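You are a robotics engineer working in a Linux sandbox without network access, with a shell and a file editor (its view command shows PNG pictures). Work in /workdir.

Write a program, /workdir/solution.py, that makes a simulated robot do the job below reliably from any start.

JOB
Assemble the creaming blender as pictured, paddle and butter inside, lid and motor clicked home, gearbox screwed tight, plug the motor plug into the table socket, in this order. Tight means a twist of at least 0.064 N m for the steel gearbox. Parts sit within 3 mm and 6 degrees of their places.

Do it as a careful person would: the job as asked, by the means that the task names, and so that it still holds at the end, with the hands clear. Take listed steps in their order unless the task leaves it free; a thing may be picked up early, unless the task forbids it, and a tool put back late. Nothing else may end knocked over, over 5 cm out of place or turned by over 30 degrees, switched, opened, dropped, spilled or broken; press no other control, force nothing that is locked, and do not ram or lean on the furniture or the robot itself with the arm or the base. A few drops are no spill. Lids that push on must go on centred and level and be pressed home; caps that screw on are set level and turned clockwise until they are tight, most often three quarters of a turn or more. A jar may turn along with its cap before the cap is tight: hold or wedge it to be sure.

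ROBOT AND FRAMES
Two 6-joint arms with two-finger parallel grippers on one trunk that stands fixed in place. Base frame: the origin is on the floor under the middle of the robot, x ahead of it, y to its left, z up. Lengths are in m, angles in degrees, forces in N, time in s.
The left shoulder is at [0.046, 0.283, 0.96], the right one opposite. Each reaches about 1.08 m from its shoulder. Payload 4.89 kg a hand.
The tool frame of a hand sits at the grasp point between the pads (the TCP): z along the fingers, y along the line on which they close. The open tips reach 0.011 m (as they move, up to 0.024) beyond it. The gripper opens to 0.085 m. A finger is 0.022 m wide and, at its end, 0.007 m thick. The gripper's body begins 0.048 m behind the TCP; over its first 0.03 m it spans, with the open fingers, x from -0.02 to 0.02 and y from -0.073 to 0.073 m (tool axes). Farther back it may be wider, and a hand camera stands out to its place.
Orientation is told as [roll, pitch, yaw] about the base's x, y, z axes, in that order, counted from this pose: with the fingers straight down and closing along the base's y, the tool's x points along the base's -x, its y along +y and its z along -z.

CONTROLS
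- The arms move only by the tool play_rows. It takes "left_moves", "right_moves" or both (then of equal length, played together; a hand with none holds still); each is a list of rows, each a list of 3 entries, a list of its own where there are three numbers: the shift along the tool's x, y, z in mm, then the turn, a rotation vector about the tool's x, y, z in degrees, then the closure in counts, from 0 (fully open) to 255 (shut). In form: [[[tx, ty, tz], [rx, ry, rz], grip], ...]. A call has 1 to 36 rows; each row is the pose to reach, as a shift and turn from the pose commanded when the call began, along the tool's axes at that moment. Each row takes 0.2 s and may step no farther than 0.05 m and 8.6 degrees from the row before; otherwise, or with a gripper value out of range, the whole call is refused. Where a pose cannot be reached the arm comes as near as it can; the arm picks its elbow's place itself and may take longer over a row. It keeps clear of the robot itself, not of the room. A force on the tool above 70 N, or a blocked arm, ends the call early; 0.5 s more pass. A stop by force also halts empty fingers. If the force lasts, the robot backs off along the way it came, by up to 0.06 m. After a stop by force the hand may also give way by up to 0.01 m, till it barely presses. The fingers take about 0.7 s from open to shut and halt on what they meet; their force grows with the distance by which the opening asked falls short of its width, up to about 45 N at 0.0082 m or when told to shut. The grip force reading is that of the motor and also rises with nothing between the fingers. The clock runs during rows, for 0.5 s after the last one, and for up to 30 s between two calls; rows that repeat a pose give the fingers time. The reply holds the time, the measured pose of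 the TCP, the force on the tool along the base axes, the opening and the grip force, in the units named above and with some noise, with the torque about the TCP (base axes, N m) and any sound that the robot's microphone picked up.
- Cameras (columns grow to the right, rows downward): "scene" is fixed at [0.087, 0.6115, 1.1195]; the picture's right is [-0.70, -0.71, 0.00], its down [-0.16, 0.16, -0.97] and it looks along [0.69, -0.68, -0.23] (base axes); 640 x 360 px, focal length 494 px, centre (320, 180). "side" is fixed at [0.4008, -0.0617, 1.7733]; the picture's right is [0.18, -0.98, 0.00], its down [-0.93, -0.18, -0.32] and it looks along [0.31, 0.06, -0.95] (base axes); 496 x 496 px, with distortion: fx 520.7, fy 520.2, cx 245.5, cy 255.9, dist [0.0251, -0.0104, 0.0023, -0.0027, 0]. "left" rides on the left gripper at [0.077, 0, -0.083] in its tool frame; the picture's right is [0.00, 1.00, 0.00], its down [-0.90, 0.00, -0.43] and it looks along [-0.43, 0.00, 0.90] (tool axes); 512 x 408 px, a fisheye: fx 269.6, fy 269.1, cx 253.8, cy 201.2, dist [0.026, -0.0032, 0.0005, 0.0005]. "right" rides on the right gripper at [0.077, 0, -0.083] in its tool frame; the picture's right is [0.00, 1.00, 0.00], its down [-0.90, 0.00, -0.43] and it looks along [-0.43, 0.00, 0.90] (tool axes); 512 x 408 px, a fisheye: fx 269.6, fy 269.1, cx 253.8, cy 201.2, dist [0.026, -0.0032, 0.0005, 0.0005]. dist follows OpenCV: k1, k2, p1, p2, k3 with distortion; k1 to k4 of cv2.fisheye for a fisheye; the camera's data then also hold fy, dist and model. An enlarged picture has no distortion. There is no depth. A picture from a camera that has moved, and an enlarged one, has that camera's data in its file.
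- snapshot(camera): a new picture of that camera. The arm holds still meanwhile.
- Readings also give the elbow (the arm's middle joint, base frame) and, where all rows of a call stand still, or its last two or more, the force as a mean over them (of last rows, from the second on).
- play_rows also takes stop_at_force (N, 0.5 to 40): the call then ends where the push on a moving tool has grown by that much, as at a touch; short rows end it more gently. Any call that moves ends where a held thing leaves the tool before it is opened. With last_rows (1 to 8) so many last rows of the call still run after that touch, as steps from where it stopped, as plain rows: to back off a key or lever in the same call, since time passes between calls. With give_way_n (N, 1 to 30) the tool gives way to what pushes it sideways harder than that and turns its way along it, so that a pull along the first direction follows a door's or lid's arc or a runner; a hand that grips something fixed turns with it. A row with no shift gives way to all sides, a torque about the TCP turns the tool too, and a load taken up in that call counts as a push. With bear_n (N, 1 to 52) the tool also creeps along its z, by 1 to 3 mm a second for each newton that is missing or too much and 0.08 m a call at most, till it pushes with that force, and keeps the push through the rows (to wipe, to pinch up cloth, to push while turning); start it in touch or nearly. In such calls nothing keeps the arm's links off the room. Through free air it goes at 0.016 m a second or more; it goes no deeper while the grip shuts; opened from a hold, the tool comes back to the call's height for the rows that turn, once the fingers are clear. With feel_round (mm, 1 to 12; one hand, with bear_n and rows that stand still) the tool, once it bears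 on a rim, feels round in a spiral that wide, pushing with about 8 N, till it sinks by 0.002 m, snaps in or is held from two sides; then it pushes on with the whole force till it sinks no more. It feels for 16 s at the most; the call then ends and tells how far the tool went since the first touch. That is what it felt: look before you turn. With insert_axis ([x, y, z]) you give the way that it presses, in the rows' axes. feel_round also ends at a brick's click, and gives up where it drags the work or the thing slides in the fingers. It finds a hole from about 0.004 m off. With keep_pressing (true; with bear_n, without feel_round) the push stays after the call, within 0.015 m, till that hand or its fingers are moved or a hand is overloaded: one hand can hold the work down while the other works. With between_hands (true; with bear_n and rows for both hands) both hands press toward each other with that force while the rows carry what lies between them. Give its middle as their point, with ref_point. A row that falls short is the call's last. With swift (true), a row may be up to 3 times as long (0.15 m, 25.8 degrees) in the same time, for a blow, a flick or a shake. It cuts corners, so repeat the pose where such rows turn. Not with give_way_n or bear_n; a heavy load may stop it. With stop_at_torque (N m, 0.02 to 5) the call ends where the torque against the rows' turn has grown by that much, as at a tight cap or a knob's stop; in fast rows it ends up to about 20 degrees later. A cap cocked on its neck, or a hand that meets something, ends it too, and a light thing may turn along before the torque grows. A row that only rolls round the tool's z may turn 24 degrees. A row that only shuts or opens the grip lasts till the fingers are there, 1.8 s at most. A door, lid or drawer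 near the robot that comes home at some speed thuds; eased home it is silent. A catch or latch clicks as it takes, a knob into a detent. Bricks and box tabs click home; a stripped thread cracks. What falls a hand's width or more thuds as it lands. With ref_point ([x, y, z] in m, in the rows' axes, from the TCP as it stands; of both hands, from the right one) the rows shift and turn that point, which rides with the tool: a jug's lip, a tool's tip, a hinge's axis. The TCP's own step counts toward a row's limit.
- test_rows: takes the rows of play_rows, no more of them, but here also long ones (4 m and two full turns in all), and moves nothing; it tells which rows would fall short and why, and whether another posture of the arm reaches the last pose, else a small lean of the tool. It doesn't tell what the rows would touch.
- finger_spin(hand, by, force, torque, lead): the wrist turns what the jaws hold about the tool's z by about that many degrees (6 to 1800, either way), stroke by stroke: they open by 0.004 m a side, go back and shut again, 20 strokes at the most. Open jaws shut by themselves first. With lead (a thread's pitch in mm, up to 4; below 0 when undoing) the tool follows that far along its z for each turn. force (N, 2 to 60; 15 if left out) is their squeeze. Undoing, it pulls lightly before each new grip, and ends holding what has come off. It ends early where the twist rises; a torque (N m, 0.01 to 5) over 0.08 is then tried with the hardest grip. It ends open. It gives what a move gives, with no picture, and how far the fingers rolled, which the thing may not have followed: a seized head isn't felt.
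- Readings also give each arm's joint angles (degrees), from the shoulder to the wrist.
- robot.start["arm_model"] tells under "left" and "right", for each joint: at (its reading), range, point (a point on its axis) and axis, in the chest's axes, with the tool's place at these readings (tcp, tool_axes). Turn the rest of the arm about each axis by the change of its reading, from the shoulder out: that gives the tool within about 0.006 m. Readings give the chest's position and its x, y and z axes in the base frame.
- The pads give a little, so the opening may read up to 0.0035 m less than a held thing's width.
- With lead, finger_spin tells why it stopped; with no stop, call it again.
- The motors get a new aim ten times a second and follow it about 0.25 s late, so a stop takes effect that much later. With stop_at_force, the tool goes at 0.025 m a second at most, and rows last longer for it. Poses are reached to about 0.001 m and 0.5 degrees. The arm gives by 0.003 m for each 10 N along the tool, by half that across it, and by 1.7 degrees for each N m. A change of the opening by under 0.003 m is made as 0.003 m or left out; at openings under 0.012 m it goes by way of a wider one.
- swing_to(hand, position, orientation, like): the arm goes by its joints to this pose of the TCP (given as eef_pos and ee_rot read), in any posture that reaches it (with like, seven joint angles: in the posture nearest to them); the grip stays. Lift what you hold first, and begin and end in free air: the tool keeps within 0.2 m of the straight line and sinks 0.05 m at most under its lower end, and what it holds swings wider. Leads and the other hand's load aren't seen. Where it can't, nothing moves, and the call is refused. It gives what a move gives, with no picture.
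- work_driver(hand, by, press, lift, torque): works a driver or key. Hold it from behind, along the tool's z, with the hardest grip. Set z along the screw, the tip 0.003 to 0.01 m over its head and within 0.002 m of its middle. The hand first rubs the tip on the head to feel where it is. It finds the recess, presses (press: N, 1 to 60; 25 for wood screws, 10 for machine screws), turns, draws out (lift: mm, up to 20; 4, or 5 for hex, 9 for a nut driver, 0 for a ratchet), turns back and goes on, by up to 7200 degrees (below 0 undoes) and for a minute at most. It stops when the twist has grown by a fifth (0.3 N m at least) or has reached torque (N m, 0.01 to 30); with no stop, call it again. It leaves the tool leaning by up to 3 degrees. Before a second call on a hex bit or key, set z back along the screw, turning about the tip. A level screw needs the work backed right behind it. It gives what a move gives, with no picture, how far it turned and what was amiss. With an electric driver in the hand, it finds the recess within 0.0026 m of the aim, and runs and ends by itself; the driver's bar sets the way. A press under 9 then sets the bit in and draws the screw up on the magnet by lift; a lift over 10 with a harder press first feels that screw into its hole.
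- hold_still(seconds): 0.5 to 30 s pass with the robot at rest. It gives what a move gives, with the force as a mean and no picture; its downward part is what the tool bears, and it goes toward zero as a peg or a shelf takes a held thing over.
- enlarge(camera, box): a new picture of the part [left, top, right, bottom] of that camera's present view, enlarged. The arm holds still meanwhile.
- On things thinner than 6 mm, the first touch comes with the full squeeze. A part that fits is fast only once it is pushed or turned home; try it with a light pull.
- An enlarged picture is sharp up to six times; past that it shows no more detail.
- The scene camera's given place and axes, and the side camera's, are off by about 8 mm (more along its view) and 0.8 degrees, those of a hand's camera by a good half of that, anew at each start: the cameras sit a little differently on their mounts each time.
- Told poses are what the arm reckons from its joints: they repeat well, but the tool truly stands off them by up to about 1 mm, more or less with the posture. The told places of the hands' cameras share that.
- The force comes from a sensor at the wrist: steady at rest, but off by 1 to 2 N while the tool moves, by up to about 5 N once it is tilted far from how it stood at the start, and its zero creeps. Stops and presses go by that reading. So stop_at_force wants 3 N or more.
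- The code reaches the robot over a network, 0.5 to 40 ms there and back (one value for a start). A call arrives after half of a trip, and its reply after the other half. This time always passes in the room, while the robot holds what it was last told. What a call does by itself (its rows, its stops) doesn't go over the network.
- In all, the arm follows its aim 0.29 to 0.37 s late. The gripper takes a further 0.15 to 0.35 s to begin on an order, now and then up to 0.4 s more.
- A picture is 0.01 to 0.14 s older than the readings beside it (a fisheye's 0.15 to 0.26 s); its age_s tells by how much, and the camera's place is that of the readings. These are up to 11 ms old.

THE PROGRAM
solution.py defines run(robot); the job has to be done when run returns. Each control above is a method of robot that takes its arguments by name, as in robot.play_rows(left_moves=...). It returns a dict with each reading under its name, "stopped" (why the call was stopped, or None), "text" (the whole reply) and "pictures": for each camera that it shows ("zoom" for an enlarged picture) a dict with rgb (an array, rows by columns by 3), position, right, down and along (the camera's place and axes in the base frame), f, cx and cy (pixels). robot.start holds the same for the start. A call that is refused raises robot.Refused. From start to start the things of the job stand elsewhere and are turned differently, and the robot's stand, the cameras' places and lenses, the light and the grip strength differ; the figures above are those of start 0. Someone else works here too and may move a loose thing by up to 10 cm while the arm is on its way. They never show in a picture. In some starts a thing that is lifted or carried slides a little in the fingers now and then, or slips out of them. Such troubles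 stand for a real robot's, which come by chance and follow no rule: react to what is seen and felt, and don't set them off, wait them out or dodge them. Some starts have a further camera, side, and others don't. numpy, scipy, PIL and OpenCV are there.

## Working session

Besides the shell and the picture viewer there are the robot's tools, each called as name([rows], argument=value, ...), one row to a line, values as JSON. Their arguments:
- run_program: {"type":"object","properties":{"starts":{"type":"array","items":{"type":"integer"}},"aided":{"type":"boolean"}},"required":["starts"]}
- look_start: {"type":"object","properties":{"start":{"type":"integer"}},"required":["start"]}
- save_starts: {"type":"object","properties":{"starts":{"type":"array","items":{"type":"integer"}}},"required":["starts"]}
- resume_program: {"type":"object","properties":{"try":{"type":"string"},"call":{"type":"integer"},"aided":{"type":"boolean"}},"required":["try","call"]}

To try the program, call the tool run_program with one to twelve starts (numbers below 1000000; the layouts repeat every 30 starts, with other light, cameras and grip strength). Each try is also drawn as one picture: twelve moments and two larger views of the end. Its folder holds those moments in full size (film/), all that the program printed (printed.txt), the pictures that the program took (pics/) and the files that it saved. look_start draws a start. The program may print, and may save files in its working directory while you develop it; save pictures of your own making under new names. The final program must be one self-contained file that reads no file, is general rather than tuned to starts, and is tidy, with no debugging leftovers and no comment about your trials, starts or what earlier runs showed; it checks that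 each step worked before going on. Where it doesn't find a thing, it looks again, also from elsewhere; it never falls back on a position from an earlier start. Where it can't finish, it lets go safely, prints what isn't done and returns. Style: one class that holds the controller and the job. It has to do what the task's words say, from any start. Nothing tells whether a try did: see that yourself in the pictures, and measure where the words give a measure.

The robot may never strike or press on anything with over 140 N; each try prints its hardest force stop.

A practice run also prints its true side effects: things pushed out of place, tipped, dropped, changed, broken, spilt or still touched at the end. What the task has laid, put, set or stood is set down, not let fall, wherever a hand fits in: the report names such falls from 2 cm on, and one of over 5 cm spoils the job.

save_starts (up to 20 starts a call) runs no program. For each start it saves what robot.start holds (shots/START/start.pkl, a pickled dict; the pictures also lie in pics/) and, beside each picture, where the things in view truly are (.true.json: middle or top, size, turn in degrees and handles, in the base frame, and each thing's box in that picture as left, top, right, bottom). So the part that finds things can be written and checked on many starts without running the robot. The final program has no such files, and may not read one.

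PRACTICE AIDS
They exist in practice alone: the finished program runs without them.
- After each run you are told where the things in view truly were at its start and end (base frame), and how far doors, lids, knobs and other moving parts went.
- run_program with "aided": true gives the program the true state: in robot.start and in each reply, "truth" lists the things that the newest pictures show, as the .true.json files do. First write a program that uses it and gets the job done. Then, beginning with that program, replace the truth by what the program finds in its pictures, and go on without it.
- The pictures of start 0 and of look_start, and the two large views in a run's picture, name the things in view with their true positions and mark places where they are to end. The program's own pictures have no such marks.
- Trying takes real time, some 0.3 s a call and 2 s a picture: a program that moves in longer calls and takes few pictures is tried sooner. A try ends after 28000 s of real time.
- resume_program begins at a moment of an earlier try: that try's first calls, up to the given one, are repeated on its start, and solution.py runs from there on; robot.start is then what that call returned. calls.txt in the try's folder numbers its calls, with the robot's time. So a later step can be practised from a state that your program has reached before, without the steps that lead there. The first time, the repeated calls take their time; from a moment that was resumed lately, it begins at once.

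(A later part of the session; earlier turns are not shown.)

run_program(starts=[2010,2011,2012,2013,2014,2015,2016,2017,2018,2019,2020,2021], aided=false)

```text
start 2010: the program ran to its end; ended at 448 s after 214 calls; force stops 0; side effects: none; picture: runs/057_start2010/film.png
truly, at the start (base frame, m): round creaming tub middle [0.766, 0.04, 0.782], turned -86.0 degrees; creaming paddle middle [0.78, 0.215, 0.786], turned -49.0 degrees; butter cube middle [0.664, 0.228, 0.757], turned -84.0 degrees; butter cube middle [0.665, 0.174, 0.757], turned -93.0 degrees; creaming tub lid middle [0.936, 0.209, 0.757], turned -83.0 degrees; steel gearbox middle [0.907, 0.041, 0.763], turned 100.0 degrees; blender motor middle [0.627, -0.147, 0.765], turned -62.0 degrees; motor plug middle [0.711, -0.225, 0.749], turned -82.0 degrees; table socket middle [0.846, -0.245, 0.784], turned -90.0 degrees; motor cord middle [0.742, -0.247, 0.751]; butter plate middle [0.664, 0.201, 0.744], turned -89.0 degrees; brownie middle [0.73, 0.38, 0.752], turned -96.0 degrees
truly, at the end (base frame, m): round creaming tub middle [0.765, 0.041, 0.782], turned -88.0 degrees; creaming paddle middle [0.765, 0.042, 0.792], turned -62.0 degrees; butter cube middle [0.743, 0.03, 0.759], turned 117.0 degrees; butter cube middle [0.789, 0.053, 0.759], turned -153.0 degrees; creaming tub lid middle [0.765, 0.041, 0.832], turned -98.0 degrees; steel gearbox middle [0.765, 0.041, 0.852], turned 39.0 degrees; blender motor middle [0.765, 0.041, 0.954], turned -151.0 degrees; motor plug middle [0.827, -0.245, 0.784], turned -90.0 degrees; table socket middle [0.846, -0.245, 0.784], turned -90.0 degrees; pink cake box right front ear middle [0.661, 0.551, 0.741], turned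 to -0.0 degrees (shut 90.0, open 0.0); brownie middle [0.73, 0.38, 0.752], turned -96.0 degrees; pink cake box right inner wall middle [0.733, 0.474, 0.741], turned to 0.0 degrees (shut 90.0, open 0.0); pink cake box right wall top middle [0.733, 0.505, 0.741], turned to -0.0 degrees (shut 90.0, open 0.0); pink cake box right outer wall middle [0.733, 0.537, 0.741], turned to -0.0 degrees (shut 90.0, open 0.0); butter plate middle [0.664, 0.201, 0.744], turned -89.0 degrees
truly, parts that move: pink cake box right inner wall turns from 90 (shut) to 0 (open) degrees: 0 at the start, 0 to 0 on the way, 0 at the end; pink cake box right wall top turns from 90 (shut) to 0 (open) degrees: -0 at the start, -0 to -0 on the way, -0 at the end; pink cake box right outer wall turns from 90 (shut) to 0 (open) degrees: -0 at the start, -0 to -0 on the way, -0 at the end; pink cake box right front ear turns from 90 (shut) to 0 (open) degrees: -0 at the start, -0 to -0 on the way, -0 at the end; pink cake box right back ear turns from 90 (shut) to 0 (open) degrees: 0 at the start, 0 to 0 on the way, 0 at the end; pink cake box right lid wing turns from 90 (shut) to 0 (open) degrees: 0 at the start, 0 to 0 on the way, 0 at the end
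Could not set the gearbox on: the gearbox slipped out of the fingers.
The blender is assembled and plugged in.

start 2011: the program ran to its end; ended at 348 s after 174 calls; force stops 0; side effects: none; picture: runs/057_start2011/film.png
truly, at the start (base frame, m): round creaming tub middle [0.856, 0.022, 0.782], turned -78.0 degrees; creaming paddle middle [0.699, -0.113, 0.786], turned -169.0 degrees; butter cube middle [0.685, 0.258, 0.757], turned -75.0 degrees; butter cube middle [0.695, 0.205, 0.757], turned -84.0 degrees; creaming tub lid middle [0.911, 0.327, 0.757], turned 91.0 degrees; steel gearbox middle [0.812, 0.209, 0.763], turned -24.0 degrees; blender motor middle [0.684, 0.046, 0.766], turned 25.0 degrees; motor plug middle [0.697, -0.18, 0.749], turned -90.0 degrees; table socket middle [0.846, -0.245, 0.784], turned -90.0 degrees; butter plate middle [0.69, 0.232, 0.744], turned -80.0 degrees; brownie middle [0.73, 0.38, 0.752], turned -96.0 degrees; pink cake box right inner wall middle [0.733, 0.474, 0.741], turned to 0.0 degrees (shut 90.0, open 0.0); motor cord middle [0.815, -0.224, 0.749]; pink cake box right wall top middle [0.733, 0.505, 0.741], turned to -0.0 degrees (shut 90.0, open 0.0); pink cake box right front ear middle [0.661, 0.551, 0.741], turned to -0.0 degrees (shut 90.0, open 0.0)
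truly, at the end (base frame, m): round creaming tub middle [0.858, 0.023, 0.782], turned -81.0 degrees; creaming paddle middle [0.858, 0.023, 0.792], turned 157.0 degrees; butter cube middle [0.845, -0.003, 0.759], turned -113.0 degrees; butter cube middle [0.869, 0.048, 0.759], turned -23.0 degrees; creaming tub lid middle [0.858, 0.023, 0.832], turned 63.0 degrees; steel gearbox middle [0.858, 0.023, 0.852], turned 143.0 degrees; blender motor middle [0.858, 0.023, 0.954], turned 146.0 degrees; motor plug middle [0.827, -0.245, 0.784], turned -90.0 degrees; table socket middle [0.846, -0.245, 0.784], turned -90.0 degrees; pink cake box right front ear middle [0.661, 0.551, 0.741], turned to -0.0 degrees (shut 90.0, open 0.0); brownie middle [0.73, 0.38, 0.752], turned -96.0 degrees; pink cake box right inner wall middle [0.733, 0.474, 0.741], turned to 0.0 degrees (shut 90.0, open 0.0); pink cake box right wall top middle [0.733, 0.505, 0.741], turned to -0.0 degrees (shut 90.0, open 0.0); pink cake box right outer wall middle [0.733, 0.537, 0.741], turned to -0.0 degrees (shut 90.0, open 0.0); butter plate middle [0.69, 0.232, 0.744], turned -80.0 degrees
truly, parts that move: pink cake box right inner wall turns from 90 (shut) to 0 (open) degrees: 0 at the start, 0 to 0 on the way, 0 at the end; pink cake box right wall top turns from 90 (shut) to 0 (open) degrees: -0 at the start, -0 to -0 on the way, -0 at the end; pink cake box right front ear turns from 90 (shut) to 0 (open) degrees: -0 at the start, -0 to -0 on the way, -0 at the end; pink cake box right outer wall turns from 90 (shut) to 0 (open) degrees: -0 at the start, -0 to -0 on the way, -0 at the end; pink cake box right back ear turns from 90 (shut) to 0 (open) degrees: 0 at the start, 0 to 0 on the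 way, 0 at the end; pink cake box right lid wing turns from 90 (shut) to 0 (open) degrees: 0 at the start, 0 to 0 on the way, 0 at the end
The blender is assembled and plugged in.

start 2012: the program ran to its end; ended at 420 s after 205 calls; force stops 0; side effects: none; picture: runs/057_start2012/film.png
truly, at the start (base frame, m): round creaming tub middle [0.743, 0.064, 0.782], turned 134.0 degrees; creaming paddle middle [1.045, 0.181, 0.786], turned 171.0 degrees; butter cube middle [0.86, 0.298, 0.757], turned -121.0 degrees; butter cube middle [0.828, 0.254, 0.757], turned -130.0 degrees; creaming tub lid middle [0.934, 0.011, 0.757], turned -17.0 degrees; steel gearbox middle [0.661, 0.142, 0.763], turned 137.0 degrees; blender motor middle [0.733, 0.25, 0.766], turned 12.0 degrees; motor plug middle [0.578, 0.016, 0.749], turned -135.0 degrees; table socket middle [0.637, -0.135, 0.784], turned -135.0 degrees; motor cord middle [0.597, 0.117, 0.737]; motor holder middle [0.764, -0.099, 0.75], turned -135.0 degrees
truly, at the end (base frame, m): round creaming tub middle [0.742, 0.064, 0.782], turned 134.0 degrees; creaming paddle middle [0.742, 0.064, 0.792], turned 161.0 degrees; butter cube middle [0.733, 0.039, 0.759], turned 160.0 degrees; butter cube middle [0.751, 0.09, 0.759], turned -110.0 degrees; creaming tub lid middle [0.742, 0.064, 0.832], turned -16.0 degrees; steel gearbox middle [0.742, 0.064, 0.852], turned -104.0 degrees; blender motor middle [0.742, 0.064, 0.954], turned -172.0 degrees; motor plug middle [0.623, -0.121, 0.784], turned -135.0 degrees; table socket middle [0.637, -0.135, 0.784], turned -135.0 degrees
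truly, parts that move: pink cake box right inner wall turns from 90 (shut) to 0 (open) degrees: 0 at the start, 0 to 0 on the way, 0 at the end; pink cake box right wall top turns from 90 (shut) to 0 (open) degrees: -0 at the start, -0 to -0 on the way, -0 at the end; pink cake box right lid wing turns from 90 (shut) to 0 (open) degrees: 0 at the start, 0 to 0 on the way, 0 at the end; pink cake box right back ear turns from 90 (shut) to 0 (open) degrees: 0 at the start, 0 to 0 on the way, 0 at the end; pink cake box right outer wall turns from 90 (shut) to 0 (open) degrees: -0 at the start, -0 to -0 on the way, -0 at the end; pink cake box right front ear turns from 90 (shut) to 0 (open) degrees: -0 at the start, -0 to -0 on the way, -0 at the end
Could not set the gearbox on: the gearbox slipped out of the fingers.
The blender is assembled and plugged in.

start 2013: the program ran to its end; ended at 343 s after 172 calls; force stops 0; side effects: none; picture: runs/057_start2013/film.png
truly, at the start (base frame, m): round creaming tub middle [0.757, -0.006, 0.782], turned 103.0 degrees; creaming paddle middle [0.824, 0.143, 0.786], turned 107.0 degrees; butter cube middle [0.671, 0.264, 0.757], turned -80.0 degrees; butter cube middle [0.676, 0.21, 0.757], turned -89.0 degrees; creaming tub lid middle [0.955, 0.232, 0.757], turned -68.0 degrees; steel gearbox middle [0.625, -0.043, 0.763], turned 136.0 degrees; blender motor middle [0.979, 0.005, 0.765], turned 120.0 degrees; motor plug middle [0.697, -0.18, 0.749], turned -90.0 degrees; table socket middle [0.846, -0.245, 0.784], turned -90.0 degrees; butter plate middle [0.673, 0.237, 0.744], turned -85.0 degrees; motor cord middle [0.826, -0.203, 0.752]; brownie middle [0.73, 0.38, 0.752], turned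 -96.0 degrees
truly, at the end (base frame, m): round creaming tub middle [0.756, -0.005, 0.782], turned 103.0 degrees; creaming paddle middle [0.757, -0.005, 0.792], turned 100.0 degrees; butter cube middle [0.785, 0.0, 0.759], turned 10.0 degrees; butter cube middle [0.73, -0.01, 0.759], turned 99.0 degrees; creaming tub lid middle [0.756, -0.005, 0.832], turned -88.0 degrees; steel gearbox middle [0.756, -0.005, 0.852], turned -34.0 degrees; blender motor middle [0.756, -0.005, 0.954], turned 151.0 degrees; motor plug middle [0.827, -0.245, 0.784], turned -90.0 degrees; table socket middle [0.846, -0.245, 0.784], turned -90.0 degrees; pink cake box right front ear middle [0.661, 0.551, 0.741], turned to -0.0 degrees (shut 90.0, open 0.0); brownie middle [0.73, 0.38, 0.752], turned -96.0 degrees; pink cake box right inner wall middle [0.733, 0.474, 0.741], turned to 0.0 degrees (shut 90.0, open 0.0); butter plate middle [0.673, 0.237, 0.744], turned -85.0 degrees; pink cake box right wall top middle [0.733, 0.505, 0.741], turned to -0.0 degrees (shut 90.0, open 0.0); pink cake box right outer wall middle [0.733, 0.537, 0.741], turned to -0.0 degrees (shut 90.0, open 0.0)
truly, parts that move: pink cake box right inner wall turns from 90 (shut) to 0 (open) degrees: 0 at the start, 0 to 0 on the way, 0 at the end; pink cake box right wall top turns from 90 (shut) to 0 (open) degrees: -0 at the start, -0 to -0 on the way, -0 at the end; pink cake box right outer wall turns from 90 (shut) to 0 (open) degrees: -0 at the start, -0 to -0 on the way, -0 at the end; pink cake box right front ear turns from 90 (shut) to 0 (open) degrees: -0 at the start, -0 to -0 on the way, -0 at the end; pink cake box right back ear turns from 90 (shut) to 0 (open) degrees: 0 at the start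, 0 to 0 on the way, 0 at the end; pink cake box right lid wing turns from 90 (shut) to 0 (open) degrees: 0 at the start, 0 to 0 on the way, 0 at the end
The blender is assembled and plugged in.

start 2014: the program ran to its end; ended at 414 s after 199 calls; force stops 0; side effects: none; picture: runs/057_start2014/film.png
truly, at the start (base frame, m): round creaming tub middle [0.791, 0.095, 0.782], turned 179.0 degrees; creaming paddle middle [0.654, -0.031, 0.786], turned 158.0 degrees; butter cube middle [0.7, 0.3, 0.757], turned -85.0 degrees; butter cube middle [0.7, 0.246, 0.757], turned -94.0 degrees; creaming tub lid middle [0.96, 0.231, 0.757], turned -178.0 degrees; steel gearbox middle [0.966, 0.059, 0.763], turned 164.0 degrees; blender motor middle [0.856, -0.055, 0.838], turned -86.0 degrees; motor plug middle [0.647, -0.12, 0.749], turned -86.0 degrees; table socket middle [0.846, -0.195, 0.784], turned -90.0 degrees; butter plate middle [0.7, 0.273, 0.744], turned -90.0 degrees; brownie middle [0.73, 0.43, 0.752], turned -96.0 degrees; motor cord middle [0.81, -0.172, 0.785]
truly, at the end (base frame, m): round creaming tub middle [0.792, 0.095, 0.782], turned 177.0 degrees; creaming paddle middle [0.792, 0.095, 0.792], turned 167.0 degrees; butter cube middle [0.787, 0.07, 0.759], turned 167.0 degrees; butter cube middle [0.799, 0.122, 0.759], turned -102.0 degrees; creaming tub lid middle [0.792, 0.095, 0.832], turned 169.0 degrees; steel gearbox middle [0.792, 0.095, 0.852], turned -17.0 degrees; blender motor middle [0.792, 0.095, 0.954], turned -75.0 degrees; motor plug middle [0.827, -0.195, 0.784], turned -90.0 degrees; table socket middle [0.846, -0.195, 0.784], turned -90.0 degrees; brownie middle [0.73, 0.43, 0.752], turned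 -96.0 degrees; pink cake box right front ear middle [0.661, 0.601, 0.741], turned to -0.0 degrees (shut 90.0, open 0.0); butter plate middle [0.7, 0.273, 0.744], turned -90.0 degrees; pink cake box right inner wall middle [0.733, 0.524, 0.741], turned to 0.0 degrees (shut 90.0, open 0.0); pink cake box right wall top middle [0.733, 0.555, 0.741], turned to -0.0 degrees (shut 90.0, open 0.0)
truly, parts that move: pink cake box right inner wall turns from 90 (shut) to 0 (open) degrees: 0 at the start, 0 to 0 on the way, 0 at the end; pink cake box right wall top turns from 90 (shut) to 0 (open) degrees: -0 at the start, -0 to -0 on the way, -0 at the end; pink cake box right front ear turns from 90 (shut) to 0 (open) degrees: -0 at the start, -0 to -0 on the way, -0 at the end; pink cake box right outer wall turns from 90 (shut) to 0 (open) degrees: -0 at the start, -0 to -0 on the way, -0 at the end; pink cake box right back ear turns from 90 (shut) to 0 (open) degrees: 0 at the start, 0 to 0 on the way, 0 at the end; pink cake box right lid wing turns from 90 (shut) to 0 (open) degrees: 0 at the start, 0 to 0 on the way, 0 at the end
Could not set the gearbox on: the fingers did not close well on the gearbox.
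The blender is assembled and plugged in.

start 2015: the program ran to its end; ended at 400 s after 191 calls; force stops 0; side effects: none; picture: runs/057_start2015/film.png
truly, at the start (base frame, m): round creaming tub middle [0.925, 0.031, 0.782], turned 84.0 degrees; creaming paddle middle [0.643, -0.031, 0.786], turned 83.0 degrees; butter cube middle [0.72, 0.236, 0.757], turned -80.0 degrees; butter cube middle [0.725, 0.182, 0.757], turned -89.0 degrees; creaming tub lid middle [0.856, 0.231, 0.757], turned -85.0 degrees; steel gearbox middle [0.745, -0.105, 0.763], turned 42.0 degrees; blender motor middle [0.73, 0.07, 0.766], turned 148.0 degrees; motor plug middle [0.662, -0.172, 0.749], turned -96.0 degrees; table socket middle [0.846, -0.245, 0.784], turned -90.0 degrees; motor cord middle [0.755, -0.168, 0.749]; butter plate middle [0.722, 0.209, 0.744], turned -85.0 degrees
truly, at the end (base frame, m): round creaming tub middle [0.825, -0.009, 0.782], turned 100.0 degrees; creaming paddle middle [0.825, -0.009, 0.792], turned 116.0 degrees; butter cube middle [0.8, -0.021, 0.759], turned -154.0 degrees; butter cube middle [0.85, 0.004, 0.759], turned -64.0 degrees; creaming tub lid middle [0.825, -0.009, 0.832], turned -111.0 degrees; steel gearbox middle [0.825, -0.009, 0.852], turned -164.0 degrees; blender motor middle [0.825, -0.009, 0.954], turned 173.0 degrees; motor plug middle [0.827, -0.245, 0.784], turned -90.0 degrees; table socket middle [0.846, -0.245, 0.784], turned -90.0 degrees; pink cake box right front ear middle [0.661, 0.551, 0.741], turned to -0.0 degrees (shut 90.0, open 0.0); brownie middle [0.73, 0.38, 0.752], turned -96.0 degrees; pink cake box right inner wall middle [0.733, 0.474, 0.741], turned to 0.0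 degrees (shut 90.0, open 0.0); pink cake box right wall top middle [0.733, 0.505, 0.741], turned to -0.0 degrees (shut 90.0, open 0.0); pink cake box right outer wall middle [0.733, 0.537, 0.741], turned to -0.0 degrees (shut 90.0, open 0.0)
truly, parts that move: pink cake box right inner wall turns from 90 (shut) to 0 (open) degrees: 0 at the start, 0 to 0 on the way, 0 at the end; pink cake box right wall top turns from 90 (shut) to 0 (open) degrees: -0 at the start, -0 to -0 on the way, -0 at the end; pink cake box right outer wall turns from 90 (shut) to 0 (open) degrees: -0 at the start, -0 to -0 on the way, -0 at the end; pink cake box right back ear turns from 90 (shut) to 0 (open) degrees: 0 at the start, 0 to 0 on the way, 0 at the end; pink cake box right front ear turns from 90 (shut) to 0 (open) degrees: -0 at the start, -0 to -0 on the way, -0 at the end; pink cake box right lid wing turns from 90 (shut) to 0 (open) degrees: 0 at the start, 0 to 0 on the way, 0 at the end
The blender is assembled and plugged in.

start 2016: the program ran to its end; ended at 334 s after 173 calls; force stops 0; side effects: none; picture: runs/057_start2016/film.png
truly, at the start (base frame, m): round creaming tub middle [0.827, 0.026, 0.782], turned -90.0 degrees; creaming paddle middle [0.632, 0.189, 0.786], turned -59.0 degrees; butter cube middle [0.809, 0.283, 0.757], turned -120.0 degrees; butter cube middle [0.778, 0.239, 0.757], turned -129.0 degrees; creaming tub lid middle [0.962, 0.203, 0.757], turned -93.0 degrees; steel gearbox middle [0.998, 0.006, 0.763], turned 100.0 degrees; blender motor middle [0.642, -0.105, 0.766], turned 108.0 degrees; motor plug middle [0.688, -0.226, 0.749], turned -90.0 degrees; table socket middle [0.846, -0.245, 0.784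], turned -90.0 degrees; brownie middle [0.73, 0.38, 0.752], turned -96.0 degrees; butter plate middle [0.794, 0.261, 0.744], turned -125.0 degrees
truly, at the end (base frame, m): round creaming tub middle [0.827, 0.026, 0.782], turned -90.0 degrees; creaming paddle middle [0.828, 0.027, 0.792], turned -70.0 degrees; butter cube middle [0.802, 0.017, 0.759], turned 110.0 degrees; butter cube middle [0.852, 0.035, 0.759], turned -161.0 degrees; creaming tub lid middle [0.827, 0.026, 0.832], turned -104.0 degrees; steel gearbox middle [0.827, 0.026, 0.852], turned -81.0 degrees; blender motor middle [0.827, 0.026, 0.954], turned -148.0 degrees; motor plug middle [0.827, -0.245, 0.784], turned -90.0 degrees; table socket middle [0.846, -0.245, 0.784], turned -90.0 degrees; pink cake box right front ear middle [0.661, 0.551, 0.741], turned to -0.0 degrees (shut 90.0, open 0.0); brownie middle [0.73, 0.38, 0.752], turned -96.0 degrees; pink cake box right inner wall middle [0.733, 0.474, 0.741], turned to 0.0 degrees (shut 90.0, open 0.0); pink cake box right wall top middle [0.733, 0.505, 0.741], turned to -0.0 degrees (shut 90.0, open 0.0); pink cake box right outer wall middle [0.733, 0.537, 0.741], turned to -0.0 degrees (shut 90.0, open 0.0)
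truly, parts that move: pink cake box right inner wall turns from 90 (shut) to 0 (open) degrees: 0 at the start, 0 to 0 on the way, 0 at the end; pink cake box right wall top turns from 90 (shut) to 0 (open) degrees: -0 at the start, -0 to -0 on the way, -0 at the end; pink cake box right outer wall turns from 90 (shut) to 0 (open) degrees: -0 at the start, -0 to -0 on the way, -0 at the end; pink cake box right front ear turns from 90 (shut) to 0 (open) degrees: -0 at the start, -0 to -0 on the way, -0 at the end; pink cake box right back ear turns from 90 (shut) to 0 (open) degrees: 0 at the start, 0 to 0 on the way, 0 at the end; pink cake box right lid wing turns from 90 (shut) to 0 (open) degrees: 0 at the start, 0 to 0 on the way, 0 at the end
The blender is assembled and plugged in.

start 2017: the program ran to its end; ended at 360 s after 174 calls; force stops 0; side effects: none; picture: runs/057_start2017/film.png
truly, at the start (base frame, m): round creaming tub middle [0.81, 0.02, 0.782], turned -90.0 degrees; creaming paddle middle [0.815, 0.241, 0.786], turned 100.0 degrees; butter cube middle [0.713, 0.237, 0.757], turned -64.0 degrees; butter cube middle [0.733, 0.186, 0.757], turned -73.0 degrees; creaming tub lid middle [0.926, 0.223, 0.757], turned -86.0 degrees; steel gearbox middle [0.936, 0.065, 0.763], turned 146.0 degrees; blender motor middle [0.683, 0.018, 0.765], turned 40.0 degrees; motor plug middle [0.697, -0.18, 0.749], turned -90.0 degrees; table socket middle [0.846, -0.245, 0.784], turned -90.0 degrees; motor cord middle [0.798, -0.229, 0.75]; butter plate middle [0.723, 0.211, 0.744], turned -69.0 degrees; brownie middle [0.73, 0.38, 0.752], turned -96.0 degrees
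truly, at the end (base frame, m): round creaming tub middle [0.81, 0.02, 0.782], turned -94.0 degrees; creaming paddle middle [0.811, 0.02, 0.792], turned 76.0 degrees; butter cube middle [0.837, 0.014, 0.759], turned -13.0 degrees; butter cube middle [0.785, 0.027, 0.759], turned 76.0 degrees; creaming tub lid middle [0.81, 0.02, 0.832], turned -100.0 degrees; steel gearbox middle [0.81, 0.02, 0.852], turned 31.0 degrees; blender motor middle [0.81, 0.02, 0.954], turned 139.0 degrees; motor plug middle [0.827, -0.245, 0.784], turned -90.0 degrees; table socket middle [0.846, -0.245, 0.784], turned -90.0 degrees; pink cake box right front ear middle [0.661, 0.551, 0.741], turned to -0.0 degrees (shut 90.0, open 0.0); brownie middle [0.73, 0.38, 0.752], turned -96.0 degrees; pink cake box right inner wall middle [0.733, 0.474, 0.741], turned to 0.0 degrees (shut 90.0, open 0.0); pink cake box right wall top middle [0.733, 0.505, 0.741], turned to -0.0 degrees (shut 90.0, open 0.0); pink cake box right outer wall middle [0.733, 0.537, 0.741], turned to -0.0 degrees (shut 90.0, open 0.0)
truly, parts that move: pink cake box right inner wall turns from 90 (shut) to 0 (open) degrees: 0 at the start, 0 to 0 on the way, 0 at the end; pink cake box right wall top turns from 90 (shut) to 0 (open) degrees: -0 at the start, -0 to -0 on the way, -0 at the end; pink cake box right outer wall turns from 90 (shut) to 0 (open) degrees: -0 at the start, -0 to -0 on the way, -0 at the end; pink cake box right front ear turns from 90 (shut) to 0 (open) degrees: -0 at the start, -0 to -0 on the way, -0 at the end; pink cake box right back ear turns from 90 (shut) to 0 (open) degrees: 0 at the start, 0 to 0 on the way, 0 at the end; pink cake box right lid wing turns from 90 (shut) to 0 (open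) degrees: 0 at the start, 0 to 0 on the way, 0 at the end
The blender is assembled and plugged in.

start 2018: the program ran to its end; ended at 733 s after 299 calls; force stops 0; side effects: creaming tub on the floor; creaming paddle on the floor; butter cube on the floor; picture: runs/057_start2018/film.png
truly, at the start (base frame, m): round creaming tub middle [0.881, 0.01, 0.782], turned 10.0 degrees; creaming paddle middle [0.776, 0.263, 0.786], turned -57.0 degrees; butter cube middle [0.663, 0.235, 0.757], turned -75.0 degrees; butter cube middle [0.673, 0.182, 0.757], turned -84.0 degrees; creaming tub lid middle [0.923, 0.225, 0.757], turned 159.0 degrees; steel gearbox middle [0.686, -0.106, 0.763], turned 86.0 degrees; blender motor middle [0.711, 0.089, 0.766], turned 55.0 degrees; motor plug middle [0.697, -0.18, 0.749], turned -90.0 degrees; table socket middle [0.846, -0.245, 0.784], turned -90.0 degrees; motor cord middle [0.77, -0.123, 0.745]; butter plate middle [0.668, 0.209, 0.744], turned -80.0 degrees; brownie middle [0.73, 0.38, 0.752], turned -96.0 degrees
truly, at the end (base frame, m): round creaming tub middle [0.531, 0.302, 0.042], turned 120.0 degrees; creaming paddle middle [0.2, -0.026, 0.009], turned -156.0 degrees; butter cube middle [0.266, -0.027, 0.013], turned 37.0 degrees; butter cube middle [0.667, -0.007, 0.753], turned 70.0 degrees; creaming tub lid middle [0.923, 0.225, 0.757], turned 159.0 degrees; steel gearbox middle [0.686, -0.106, 0.763], turned 86.0 degrees; blender motor middle [0.711, 0.089, 0.766], turned 55.0 degrees; motor plug middle [0.697, -0.18, 0.749], turned -90.0 degrees; table socket middle [0.846, -0.245, 0.784], turned -90.0 degrees; pink cake box right front ear middle [0.661, 0.551, 0.741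], turned to -0.0 degrees (shut 90.0, open 0.0); brownie middle [0.73, 0.38, 0.752], turned -96.0 degrees; pink cake box right inner wall middle [0.733, 0.474, 0.741], turned to 0.0 degrees (shut 90.0, open 0.0); pink cake box right wall top middle [0.733, 0.505, 0.741], turned to -0.0 degrees (shut 90.0, open 0.0); pink cake box right outer wall middle [0.733, 0.537, 0.741], turned to -0.0 degrees (shut 90.0, open 0.0); butter plate middle [0.668, 0.209, 0.744], turned -80.0 degrees
truly, parts that move: pink cake box right inner wall turns from 90 (shut) to 0 (open) degrees: 0 at the start, 0 to 0 on the way, 0 at the end; pink cake box right wall top turns from 90 (shut) to 0 (open) degrees: -0 at the start, -0 to -0 on the way, -0 at the end; pink cake box right outer wall turns from 90 (shut) to 0 (open) degrees: -0 at the start, -0 to -0 on the way, -0 at the end; pink cake box right front ear turns from 90 (shut) to 0 (open) degrees: -0 at the start, -0 to -0 on the way, -0 at the end; pink cake box right back ear turns from 90 (shut) to 0 (open) degrees: 0 at the start, 0 to 0 on the way, 0 at the end; pink cake box right lid wing turns from 90 (shut) to 0 (open) degrees: 0 at the start, 0 to 0 on the way, 0 at the end
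Could not add the first butter cube: the butter 1 is not in the tub.
Could not add the first butter cube: the butter 1 is out of reach.
Could not add the first butter cube: the butter 1 is out of reach.
Could not add the first butter cube: the butter 1 is out of reach.
Could not add the first butter cube: the paddle is not where it was.
Could not add the first butter cube: the paddle is not where it was.
Could not add the first butter cube: the tub was not found.
Could not add the first butter cube: the paddle is not where it was.
Not done: add the first butter cube; add the second butter cube; click the lid on; set the gearbox on; screw the gearbox tight; click the motor in; plug the motor in

start 2019: the program ran to its end; ended at 453 s after 218 calls; force stops 0; side effects: none; picture: runs/057_start2019/film.png
truly, at the start (base frame, m): round creaming tub middle [0.79, 0.077, 0.782], turned -90.0 degrees; creaming paddle middle [0.939, 0.069, 0.786], turned -106.0 degrees; butter cube middle [0.666, 0.146, 0.757], turned -89.0 degrees; butter cube middle [0.662, 0.093, 0.757], turned -98.0 degrees; creaming tub lid middle [0.925, 0.242, 0.757], turned -93.0 degrees; steel gearbox middle [0.805, -0.085, 0.763], turned -107.0 degrees; blender motor middle [0.678, -0.126, 0.766], turned -37.0 degrees; motor plug middle [0.705, -0.277, 0.749], turned -88.0 degrees; table socket middle [0.846, -0.245, 0.784], turned -90.0 degrees; butter plate middle [0.664, 0.119, 0.744], turned -94.0 degrees; motor cord middle [0.752, -0.271, 0.751]
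truly, at the end (base frame, m): round creaming tub middle [0.788, 0.077, 0.782], turned -98.0 degrees; creaming paddle middle [0.788, 0.077, 0.792], turned -117.0 degrees; butter cube middle [0.812, 0.064, 0.759], turned -27.0 degrees; butter cube middle [0.764, 0.089, 0.759], turned 63.0 degrees; creaming tub lid middle [0.788, 0.077, 0.832], turned -115.0 degrees; steel gearbox middle [0.788, 0.077, 0.852], turned 96.0 degrees; blender motor middle [0.788, 0.077, 0.954], turned -153.0 degrees; motor plug middle [0.827, -0.245, 0.784], turned -90.0 degrees; table socket middle [0.846, -0.245, 0.784], turned -90.0 degrees; pink cake box right front ear middle [0.661, 0.551, 0.741], turned to -0.0 degrees (shut 90.0, open 0.0); brownie middle [0.73, 0.38, 0.752], turned -96.0 degrees; pink cake box right inner wall middle [0.733, 0.474, 0.741], turned to 0.0 degrees (shut 90.0, open 0.0); pink cake box right wall top middle [0.733, 0.505, 0.741], turned to -0.0 degrees (shut 90.0, open 0.0); pink cake box right outer wall middle [0.733, 0.537, 0.741], turned to -0.0 degrees (shut 90.0, open 0.0)
truly, parts that move: pink cake box right inner wall turns from 90 (shut) to 0 (open) degrees: 0 at the start, 0 to 0 on the way, 0 at the end; pink cake box right wall top turns from 90 (shut) to 0 (open) degrees: -0 at the start, -0 to -0 on the way, -0 at the end; pink cake box right outer wall turns from 90 (shut) to 0 (open) degrees: -0 at the start, -0 to -0 on the way, -0 at the end; pink cake box right front ear turns from 90 (shut) to 0 (open) degrees: -0 at the start, -0 to -0 on the way, -0 at the end; pink cake box right lid wing turns from 90 (shut) to 0 (open) degrees: 0 at the start, 0 to 0 on the way, 0 at the end; pink cake box right back ear turns from 90 (shut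) to 0 (open) degrees: 0 at the start, 0 to 0 on the way, 0 at the end
Could not click the lid on: the lid slipped out of the fingers.
The blender is assembled and plugged in.

start 2020: the program ran to its end; ended at 397 s after 196 calls; force stops 0; side effects: none; picture: runs/057_start2020/film.png
truly, at the start (base frame, m): round creaming tub middle [1.009, 0.142, 0.782], turned 89.0 degrees; creaming paddle middle [0.845, 0.352, 0.786], turned -69.0 degrees; butter cube middle [0.735, 0.358, 0.757], turned -94.0 degrees; butter cube middle [0.727, 0.304, 0.757], turned -103.0 degrees; creaming tub lid middle [0.974, 0.391, 0.757], turned 71.0 degrees; steel gearbox middle [0.848, 0.249, 0.763], turned -10.0 degrees; blender motor middle [0.778, 0.082, 0.765], turned 137.0 degrees; motor plug middle [0.757, -0.12, 0.749], turned -99.0 degrees; table socket middle [0.896, -0.145, 0.784], turned -90.0 degrees; motor cord middle [0.802, -0.12, 0.75]; butter plate middle [0.731, 0.331, 0.744], turned -99.0 degrees; brownie middle [0.78, 0.48, 0.752], turned -96.0 degrees
truly, at the end (base frame, m): round creaming tub middle [0.714, 0.184, 0.782], turned 88.0 degrees; creaming paddle middle [0.714, 0.185, 0.792], turned -83.0 degrees; butter cube middle [0.687, 0.182, 0.759], turned 97.0 degrees; butter cube middle [0.741, 0.188, 0.759], turned -174.0 degrees; creaming tub lid middle [0.714, 0.184, 0.832], turned 47.0 degrees; steel gearbox middle [0.714, 0.184, 0.852], turned -154.0 degrees; blender motor middle [0.714, 0.184, 0.954], turned -169.0 degrees; motor plug middle [0.877, -0.145, 0.784], turned -90.0 degrees; table socket middle [0.896, -0.145, 0.784], turned -90.0 degrees; butter plate middle [0.731, 0.331, 0.744], turned -99.0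 degrees
truly, parts that move: pink cake box right inner wall turns from 90 (shut) to 0 (open) degrees: 0 at the start, 0 to 0 on the way, 0 at the end; pink cake box right wall top turns from 90 (shut) to 0 (open) degrees: -0 at the start, -0 to -0 on the way, -0 at the end; pink cake box right outer wall turns from 90 (shut) to 0 (open) degrees: -0 at the start, -0 to -0 on the way, -0 at the end; pink cake box right back ear turns from 90 (shut) to 0 (open) degrees: 0 at the start, 0 to 0 on the way, 0 at the end; pink cake box right lid wing turns from 90 (shut) to 0 (open) degrees: 0 at the start, 0 to 0 on the way, 0 at the end; pink cake box right front ear turns from 90 (shut) to 0 (open) degrees: -0 at the start, -0 to -0 on the way, -0 at the end
The blender is assembled and plugged in.

start 2021: the program ran to its end; ended at 421 s after 203 calls; force stops 0; side effects: none; picture: runs/057_start2021/film.png
truly, at the start (base frame, m): round creaming tub middle [0.836, 0.123, 0.782], turned -180.0 degrees; creaming paddle middle [0.89, 0.44, 0.786], turned -178.0 degrees; butter cube middle [0.707, 0.245, 0.757], turned -85.0 degrees; butter cube middle [0.707, 0.191, 0.757], turned -94.0 degrees; creaming tub lid middle [0.939, 0.272, 0.757], turned -88.0 degrees; steel gearbox middle [0.719, 0.102, 0.763], turned -50.0 degrees; blender motor middle [0.936, -0.048, 0.838], turned -83.0 degrees; motor plug middle [0.731, -0.123, 0.749], turned -83.0 degrees; table socket middle [0.846, -0.145, 0.784], turned -90.0 degrees; butter plate middle [0.707, 0.218, 0.744], turned -90.0 degrees; brownie middle [0.73, 0.48, 0.752], turned -96.0 degrees; pink cake box right inner wall middle [0.733, 0.574, 0.741], turned to 0.0 degrees (shut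 90.0, open 0.0)
truly, at the end (base frame, m): round creaming tub middle [0.837, 0.122, 0.782], turned 179.0 degrees; creaming paddle middle [0.837, 0.122, 0.792], turned 158.0 degrees; butter cube middle [0.827, 0.097, 0.759], turned -112.0 degrees; butter cube middle [0.847, 0.146, 0.759], turned 69.0 degrees; creaming tub lid middle [0.837, 0.122, 0.832], turned -100.0 degrees; steel gearbox middle [0.837, 0.122, 0.852], turned 9.0 degrees; blender motor middle [0.837, 0.122, 0.954], turned -83.0 degrees; motor plug middle [0.827, -0.145, 0.784], turned -90.0 degrees; table socket middle [0.846, -0.145, 0.784], turned -90.0 degrees; brownie middle [0.73, 0.48, 0.752], turned -96.0 degrees
truly, parts that move: pink cake box right inner wall turns from 90 (shut) to 0 (open) degrees: 0 at the start, 0 to 0 on the way, 0 at the end; pink cake box right lid wing turns from 90 (shut) to 0 (open) degrees: 0 at the start, 0 to 0 on the way, 0 at the end; pink cake box right wall top turns from 90 (shut) to 0 (open) degrees: -0 at the start, -0 to -0 on the way, -0 at the end; pink cake box right back ear turns from 90 (shut) to 0 (open) degrees: 0 at the start, 0 to 0 on the way, 0 at the end; pink cake box right outer wall turns from 90 (shut) to 0 (open) degrees: -0 at the start, -0 to -0 on the way, -0 at the end; pink cake box right front ear turns from 90 (shut) to 0 (open) degrees: -0 at the start, -0 to -0 on the way, -0 at the end
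Could not set the gearbox on: the gearbox slipped out of the fingers.
The blender is assembled and plugged in.
```

View /workdir/runs/057_start2018/film.png

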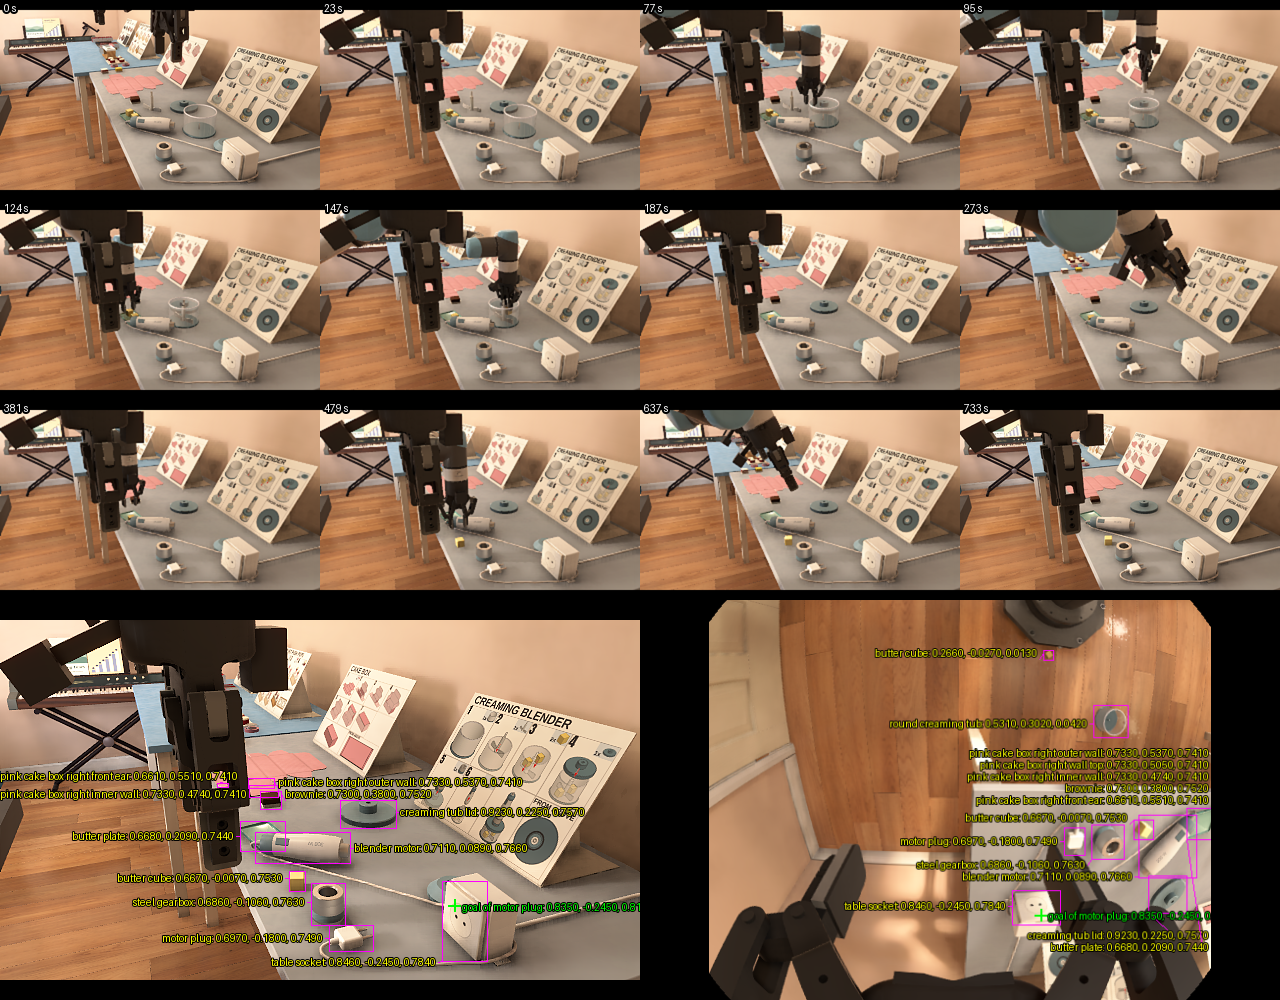

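```bash
cd /workdir; cut -c1-200 runs/057_start2018/calls.txt | sed -n 15,140p; ls runs/057_start2018/pics | head -100 | tr '\n' ' '
```

```text
15 14.2 s snapshot
16 17.1 s play_rows
17 17.1 s snapshot
18 17.1 s snapshot
19 22.6 s play_rows
20 56.9 s play_rows
21 56.9 s enlarge
22 58.5 s play_rows
23 61.9 s play_rows
24 63.7 s play_rows
25 65.6 s play_rows
26 68.1 s play_rows
27 68.2 s enlarge
28 70.1 s play_rows
29 72.6 s play_rows
30 74.8 s play_rows
31 76.7 s play_rows
32 78.4 s play_rows
33 83.2 s play_rows
34 83.2 s enlarge
35 84.7 s play_rows
36 87.8 s play_rows
37 89.6 s play_rows
38 91.5 s play_rows
39 94.8 s play_rows
40 94.8 s enlarge
41 97.7 s play_rows
42 97.7 s enlarge
43 99.6 s play_rows
44 99.6 s enlarge
45 101.0 s play_rows
46 104.7 s play_rows
47 109.0 s play_rows
48 110.7 s play_rows
49 112.4 s play_rows
50 114.0 s play_rows
51 114.1 s enlarge
52 115.8 s play_rows
53 115.8 s enlarge
54 119.1 s play_rows
55 119.1 s enlarge
56 120.5 s play_rows
57 123.6 s play_rows
58 125.7 s play_rows
59 127.6 s play_rows
60 129.3 s play_rows
61 131.2 s play_rows
62 133.1 s play_rows
63 138.2 s play_rows
64 138.2 s enlarge
65 139.7 s play_rows
66 139.7 s enlarge
67 141.4 s play_rows
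68 141.4 s enlarge
69 142.8 s play_rows
70 147.1 s play_rows
71 150.2 s play_rows
72 156.3 s play_rows
73 158.8 s play_rows
74 160.2 s play_rows
75 160.2 s enlarge
76 160.3 s snapshot
77 161.9 s play_rows
78 161.9 s snapshot
79 166.5 s play_rows
80 166.5 s snapshot
81 166.5 s snapshot
82 168.5 s play_rows
83 168.5 s snapshot
84 168.5 s snapshot
85 171.5 s play_rows
86 171.5 s snapshot
87 171.5 s snapshot
88 176.1 s play_rows
89 176.1 s snapshot
90 176.1 s snapshot
91 178.6 s play_rows
92 178.7 s snapshot
93 178.7 s snapshot
94 181.6 s play_rows
95 181.6 s snapshot
96 181.7 s snapshot
97 187.2 s play_rows
98 219.9 s play_rows
99 219.9 s snapshot
100 220.0 s snapshot
101 221.9 s play_rows
102 221.9 s snapshot
103 221.9 s snapshot
104 224.9 s play_rows
105 224.9 s snapshot
106 224.9 s snapshot
107 229.4 s play_rows
108 229.4 s snapshot
109 229.5 s snapshot
110 232.0 s play_rows
111 232.0 s snapshot
112 232.1 s snapshot
113 234.8 s play_rows
114 234.8 s snapshot
115 234.8 s snapshot
116 240.0 s play_rows
117 272.7 s play_rows
118 272.7 s snapshot
119 272.7 s snapshot
120 274.6 s play_rows
121 274.7 s snapshot
122 274.7 s snapshot
123 277.6 s play_rows
124 277.7 s snapshot
125 277.7 s snapshot
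126 282.2 s play_rows
127 282.2 s snapshot
128 282.3 s snapshot
129 284.8 s play_rows
130 284.8 s snapshot
131 284.9 s snapshot
132 287.4 s play_rows
133 287.4 s snapshot
134 287.4 s snapshot
135 293.4 s play_rows
136 326.3 s play_rows
137 326.3 s snapshot
138 326.3 s snapshot
139 328.3 s play_rows
140 328.3 s snapshot
000_left.json 000_left.png 000_right.json 000_right.png 000_scene.json 000_scene.png 000_side.json 000_side.png 002_left.json 002_left.png 003_right.json 003_right.png 005_left.json 005_left.png 006_right.json 006_right.png 009_left.json 009_left.png 010_right.json 010_right.png 012_left.json 012_left.png 013_right.json 013_right.png 016_left.json 016_left.png 017_right.json 017_right.png 019_left.json 019_left.png 020_right.json 020_right.png 025_zoom.json 025_zoom.png 032_zoom.json 032_zoom.png 042_zoom.json 042_zoom.png 050_zoom.json 050_zoom.png 052_zoom.json 052_zoom.png 054_zoom.json 054_zoom.png 063_zoom.json 063_zoom.png 066_zoom.json 066_zoom.png 068_zoom.json 068_zoom.png 080_zoom.json 080_zoom.png 082_zoom.json 082_zoom.png 084_zoom.json 084_zoom.png 093_zoom.json 093_zoom.png 094_left.json 094_left.png 096_left.json 096_left.png 099_left.json 099_left.png 100_right.json 100_right.png 102_left.json 102_left.png 103_right.json 103_right.png 105_left.json 105_left.png 106_right.json 106_right.png 109_left.json 109_left.png 110_right.json 110_right.png 112_left.json 112_left.png 113_right.json 113_right.png 115_left.json 115_left.png 116_right.json 116_right.png 121_left.json 121_left.png 122_right.json 122_right.png 124_left.json 124_left.png 125_right.json 125_right.png 127_left.json 127_left.png 128_right.json 128_right.png 130_left.json 130_left.png 
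```

```bash
cd /workdir; cat dev/m.py; python3 - <<'E'
import cv2,numpy as np
d='runs/057_start2018/pics/'
ims=[cv2.resize(cv2.imread(d+n+'.png'),(512,408)) for n in ['080_zoom','082_zoom','084_zoom','093_zoom','094_left','096_left','099_left','100_right','102_left']]
cv2.imwrite('/tmp/a.png',np.vstack([np.hstack(ims[i:i+3]) for i in (0,3,6)]))
E
sed -n 50,80p runs/057_start2016/calls.txt | tr '\n' ';'; ls runs/057_start2018/film
```

```text
import sys,glob,cv2,numpy as np
# montage: m.py rundir pattern cols size
d=sys.argv[1]; 
if d=='last': d=sorted(glob.glob('/workdir/runs/*'))[-1]
elif not d.startswith('/'): d=glob.glob('/workdir/runs/'+d+'*')[0]
fs=sorted(sum([glob.glob(d+'/pics/'+p+'.png') for p in sys.argv[2].split(',')],[])); fs=[f for f in fs if '/000_' not in f]
cols=int(sys.argv[3]); w=int(sys.argv[4]); hh=int(sys.argv[5]) if len(sys.argv)>5 else w*4//5
if len(sys.argv)>6: fs=eval('fs['+sys.argv[6]+']')
ims=[]
for f in fs:
    im=cv2.imread(f); s=min(w/im.shape[1],hh/im.shape[0]); im=cv2.resize(im,None,fx=s,fy=s,interpolation=cv2.INTER_AREA)
    o=np.zeros((hh,w,3),np.uint8); o[:im.shape[0],:im.shape[1]]=im[:hh,:w]; cv2.putText(o,f.split('/')[-1][:-4],(3,14),0,0.5,(0,255,0),1); ims.append(o)
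while len(ims)%cols: ims.append(ims[0]*0)
cv2.imwrite('/tmp/a.png',np.vstack([np.hstack(ims[i:i+cols]) for i in range(0,len(ims),cols)])); print(len(fs))
50 103.0 s play_rows;51 103.0 s enlarge;52 104.6 s play_rows;53 104.6 s enlarge;54 105.8 s play_rows;55 110.0 s play_rows;56 113.2 s play_rows;57 114.8 s play_rows;58 117.2 s play_rows;59 118.5 s play_rows;60 118.5 s enlarge;61 121.4 s play_rows;62 121.4 s enlarge;63 122.7 s play_rows;64 125.7 s play_rows;65 127.7 s play_rows;66 129.5 s play_rows;67 131.3 s play_rows;68 137.5 s play_rows;69 137.5 s enlarge;70 138.9 s play_rows;71 138.9 s enlarge;72 140.5 s play_rows;73 140.5 s enlarge;74 141.8 s play_rows;75 146.0 s play_rows;76 149.2 s play_rows;77 150.8 s play_rows;78 153.2 s play_rows;79 154.5 s play_rows;80 154.5 s enlarge;00_0s.png
01_23s.png
02_77s.png
03_95s.png
04_124s.png
05_147s.png
06_187s.png
07_273s.png
08_381s.png
09_479s.png
10_637s.png
11_733s.png
```

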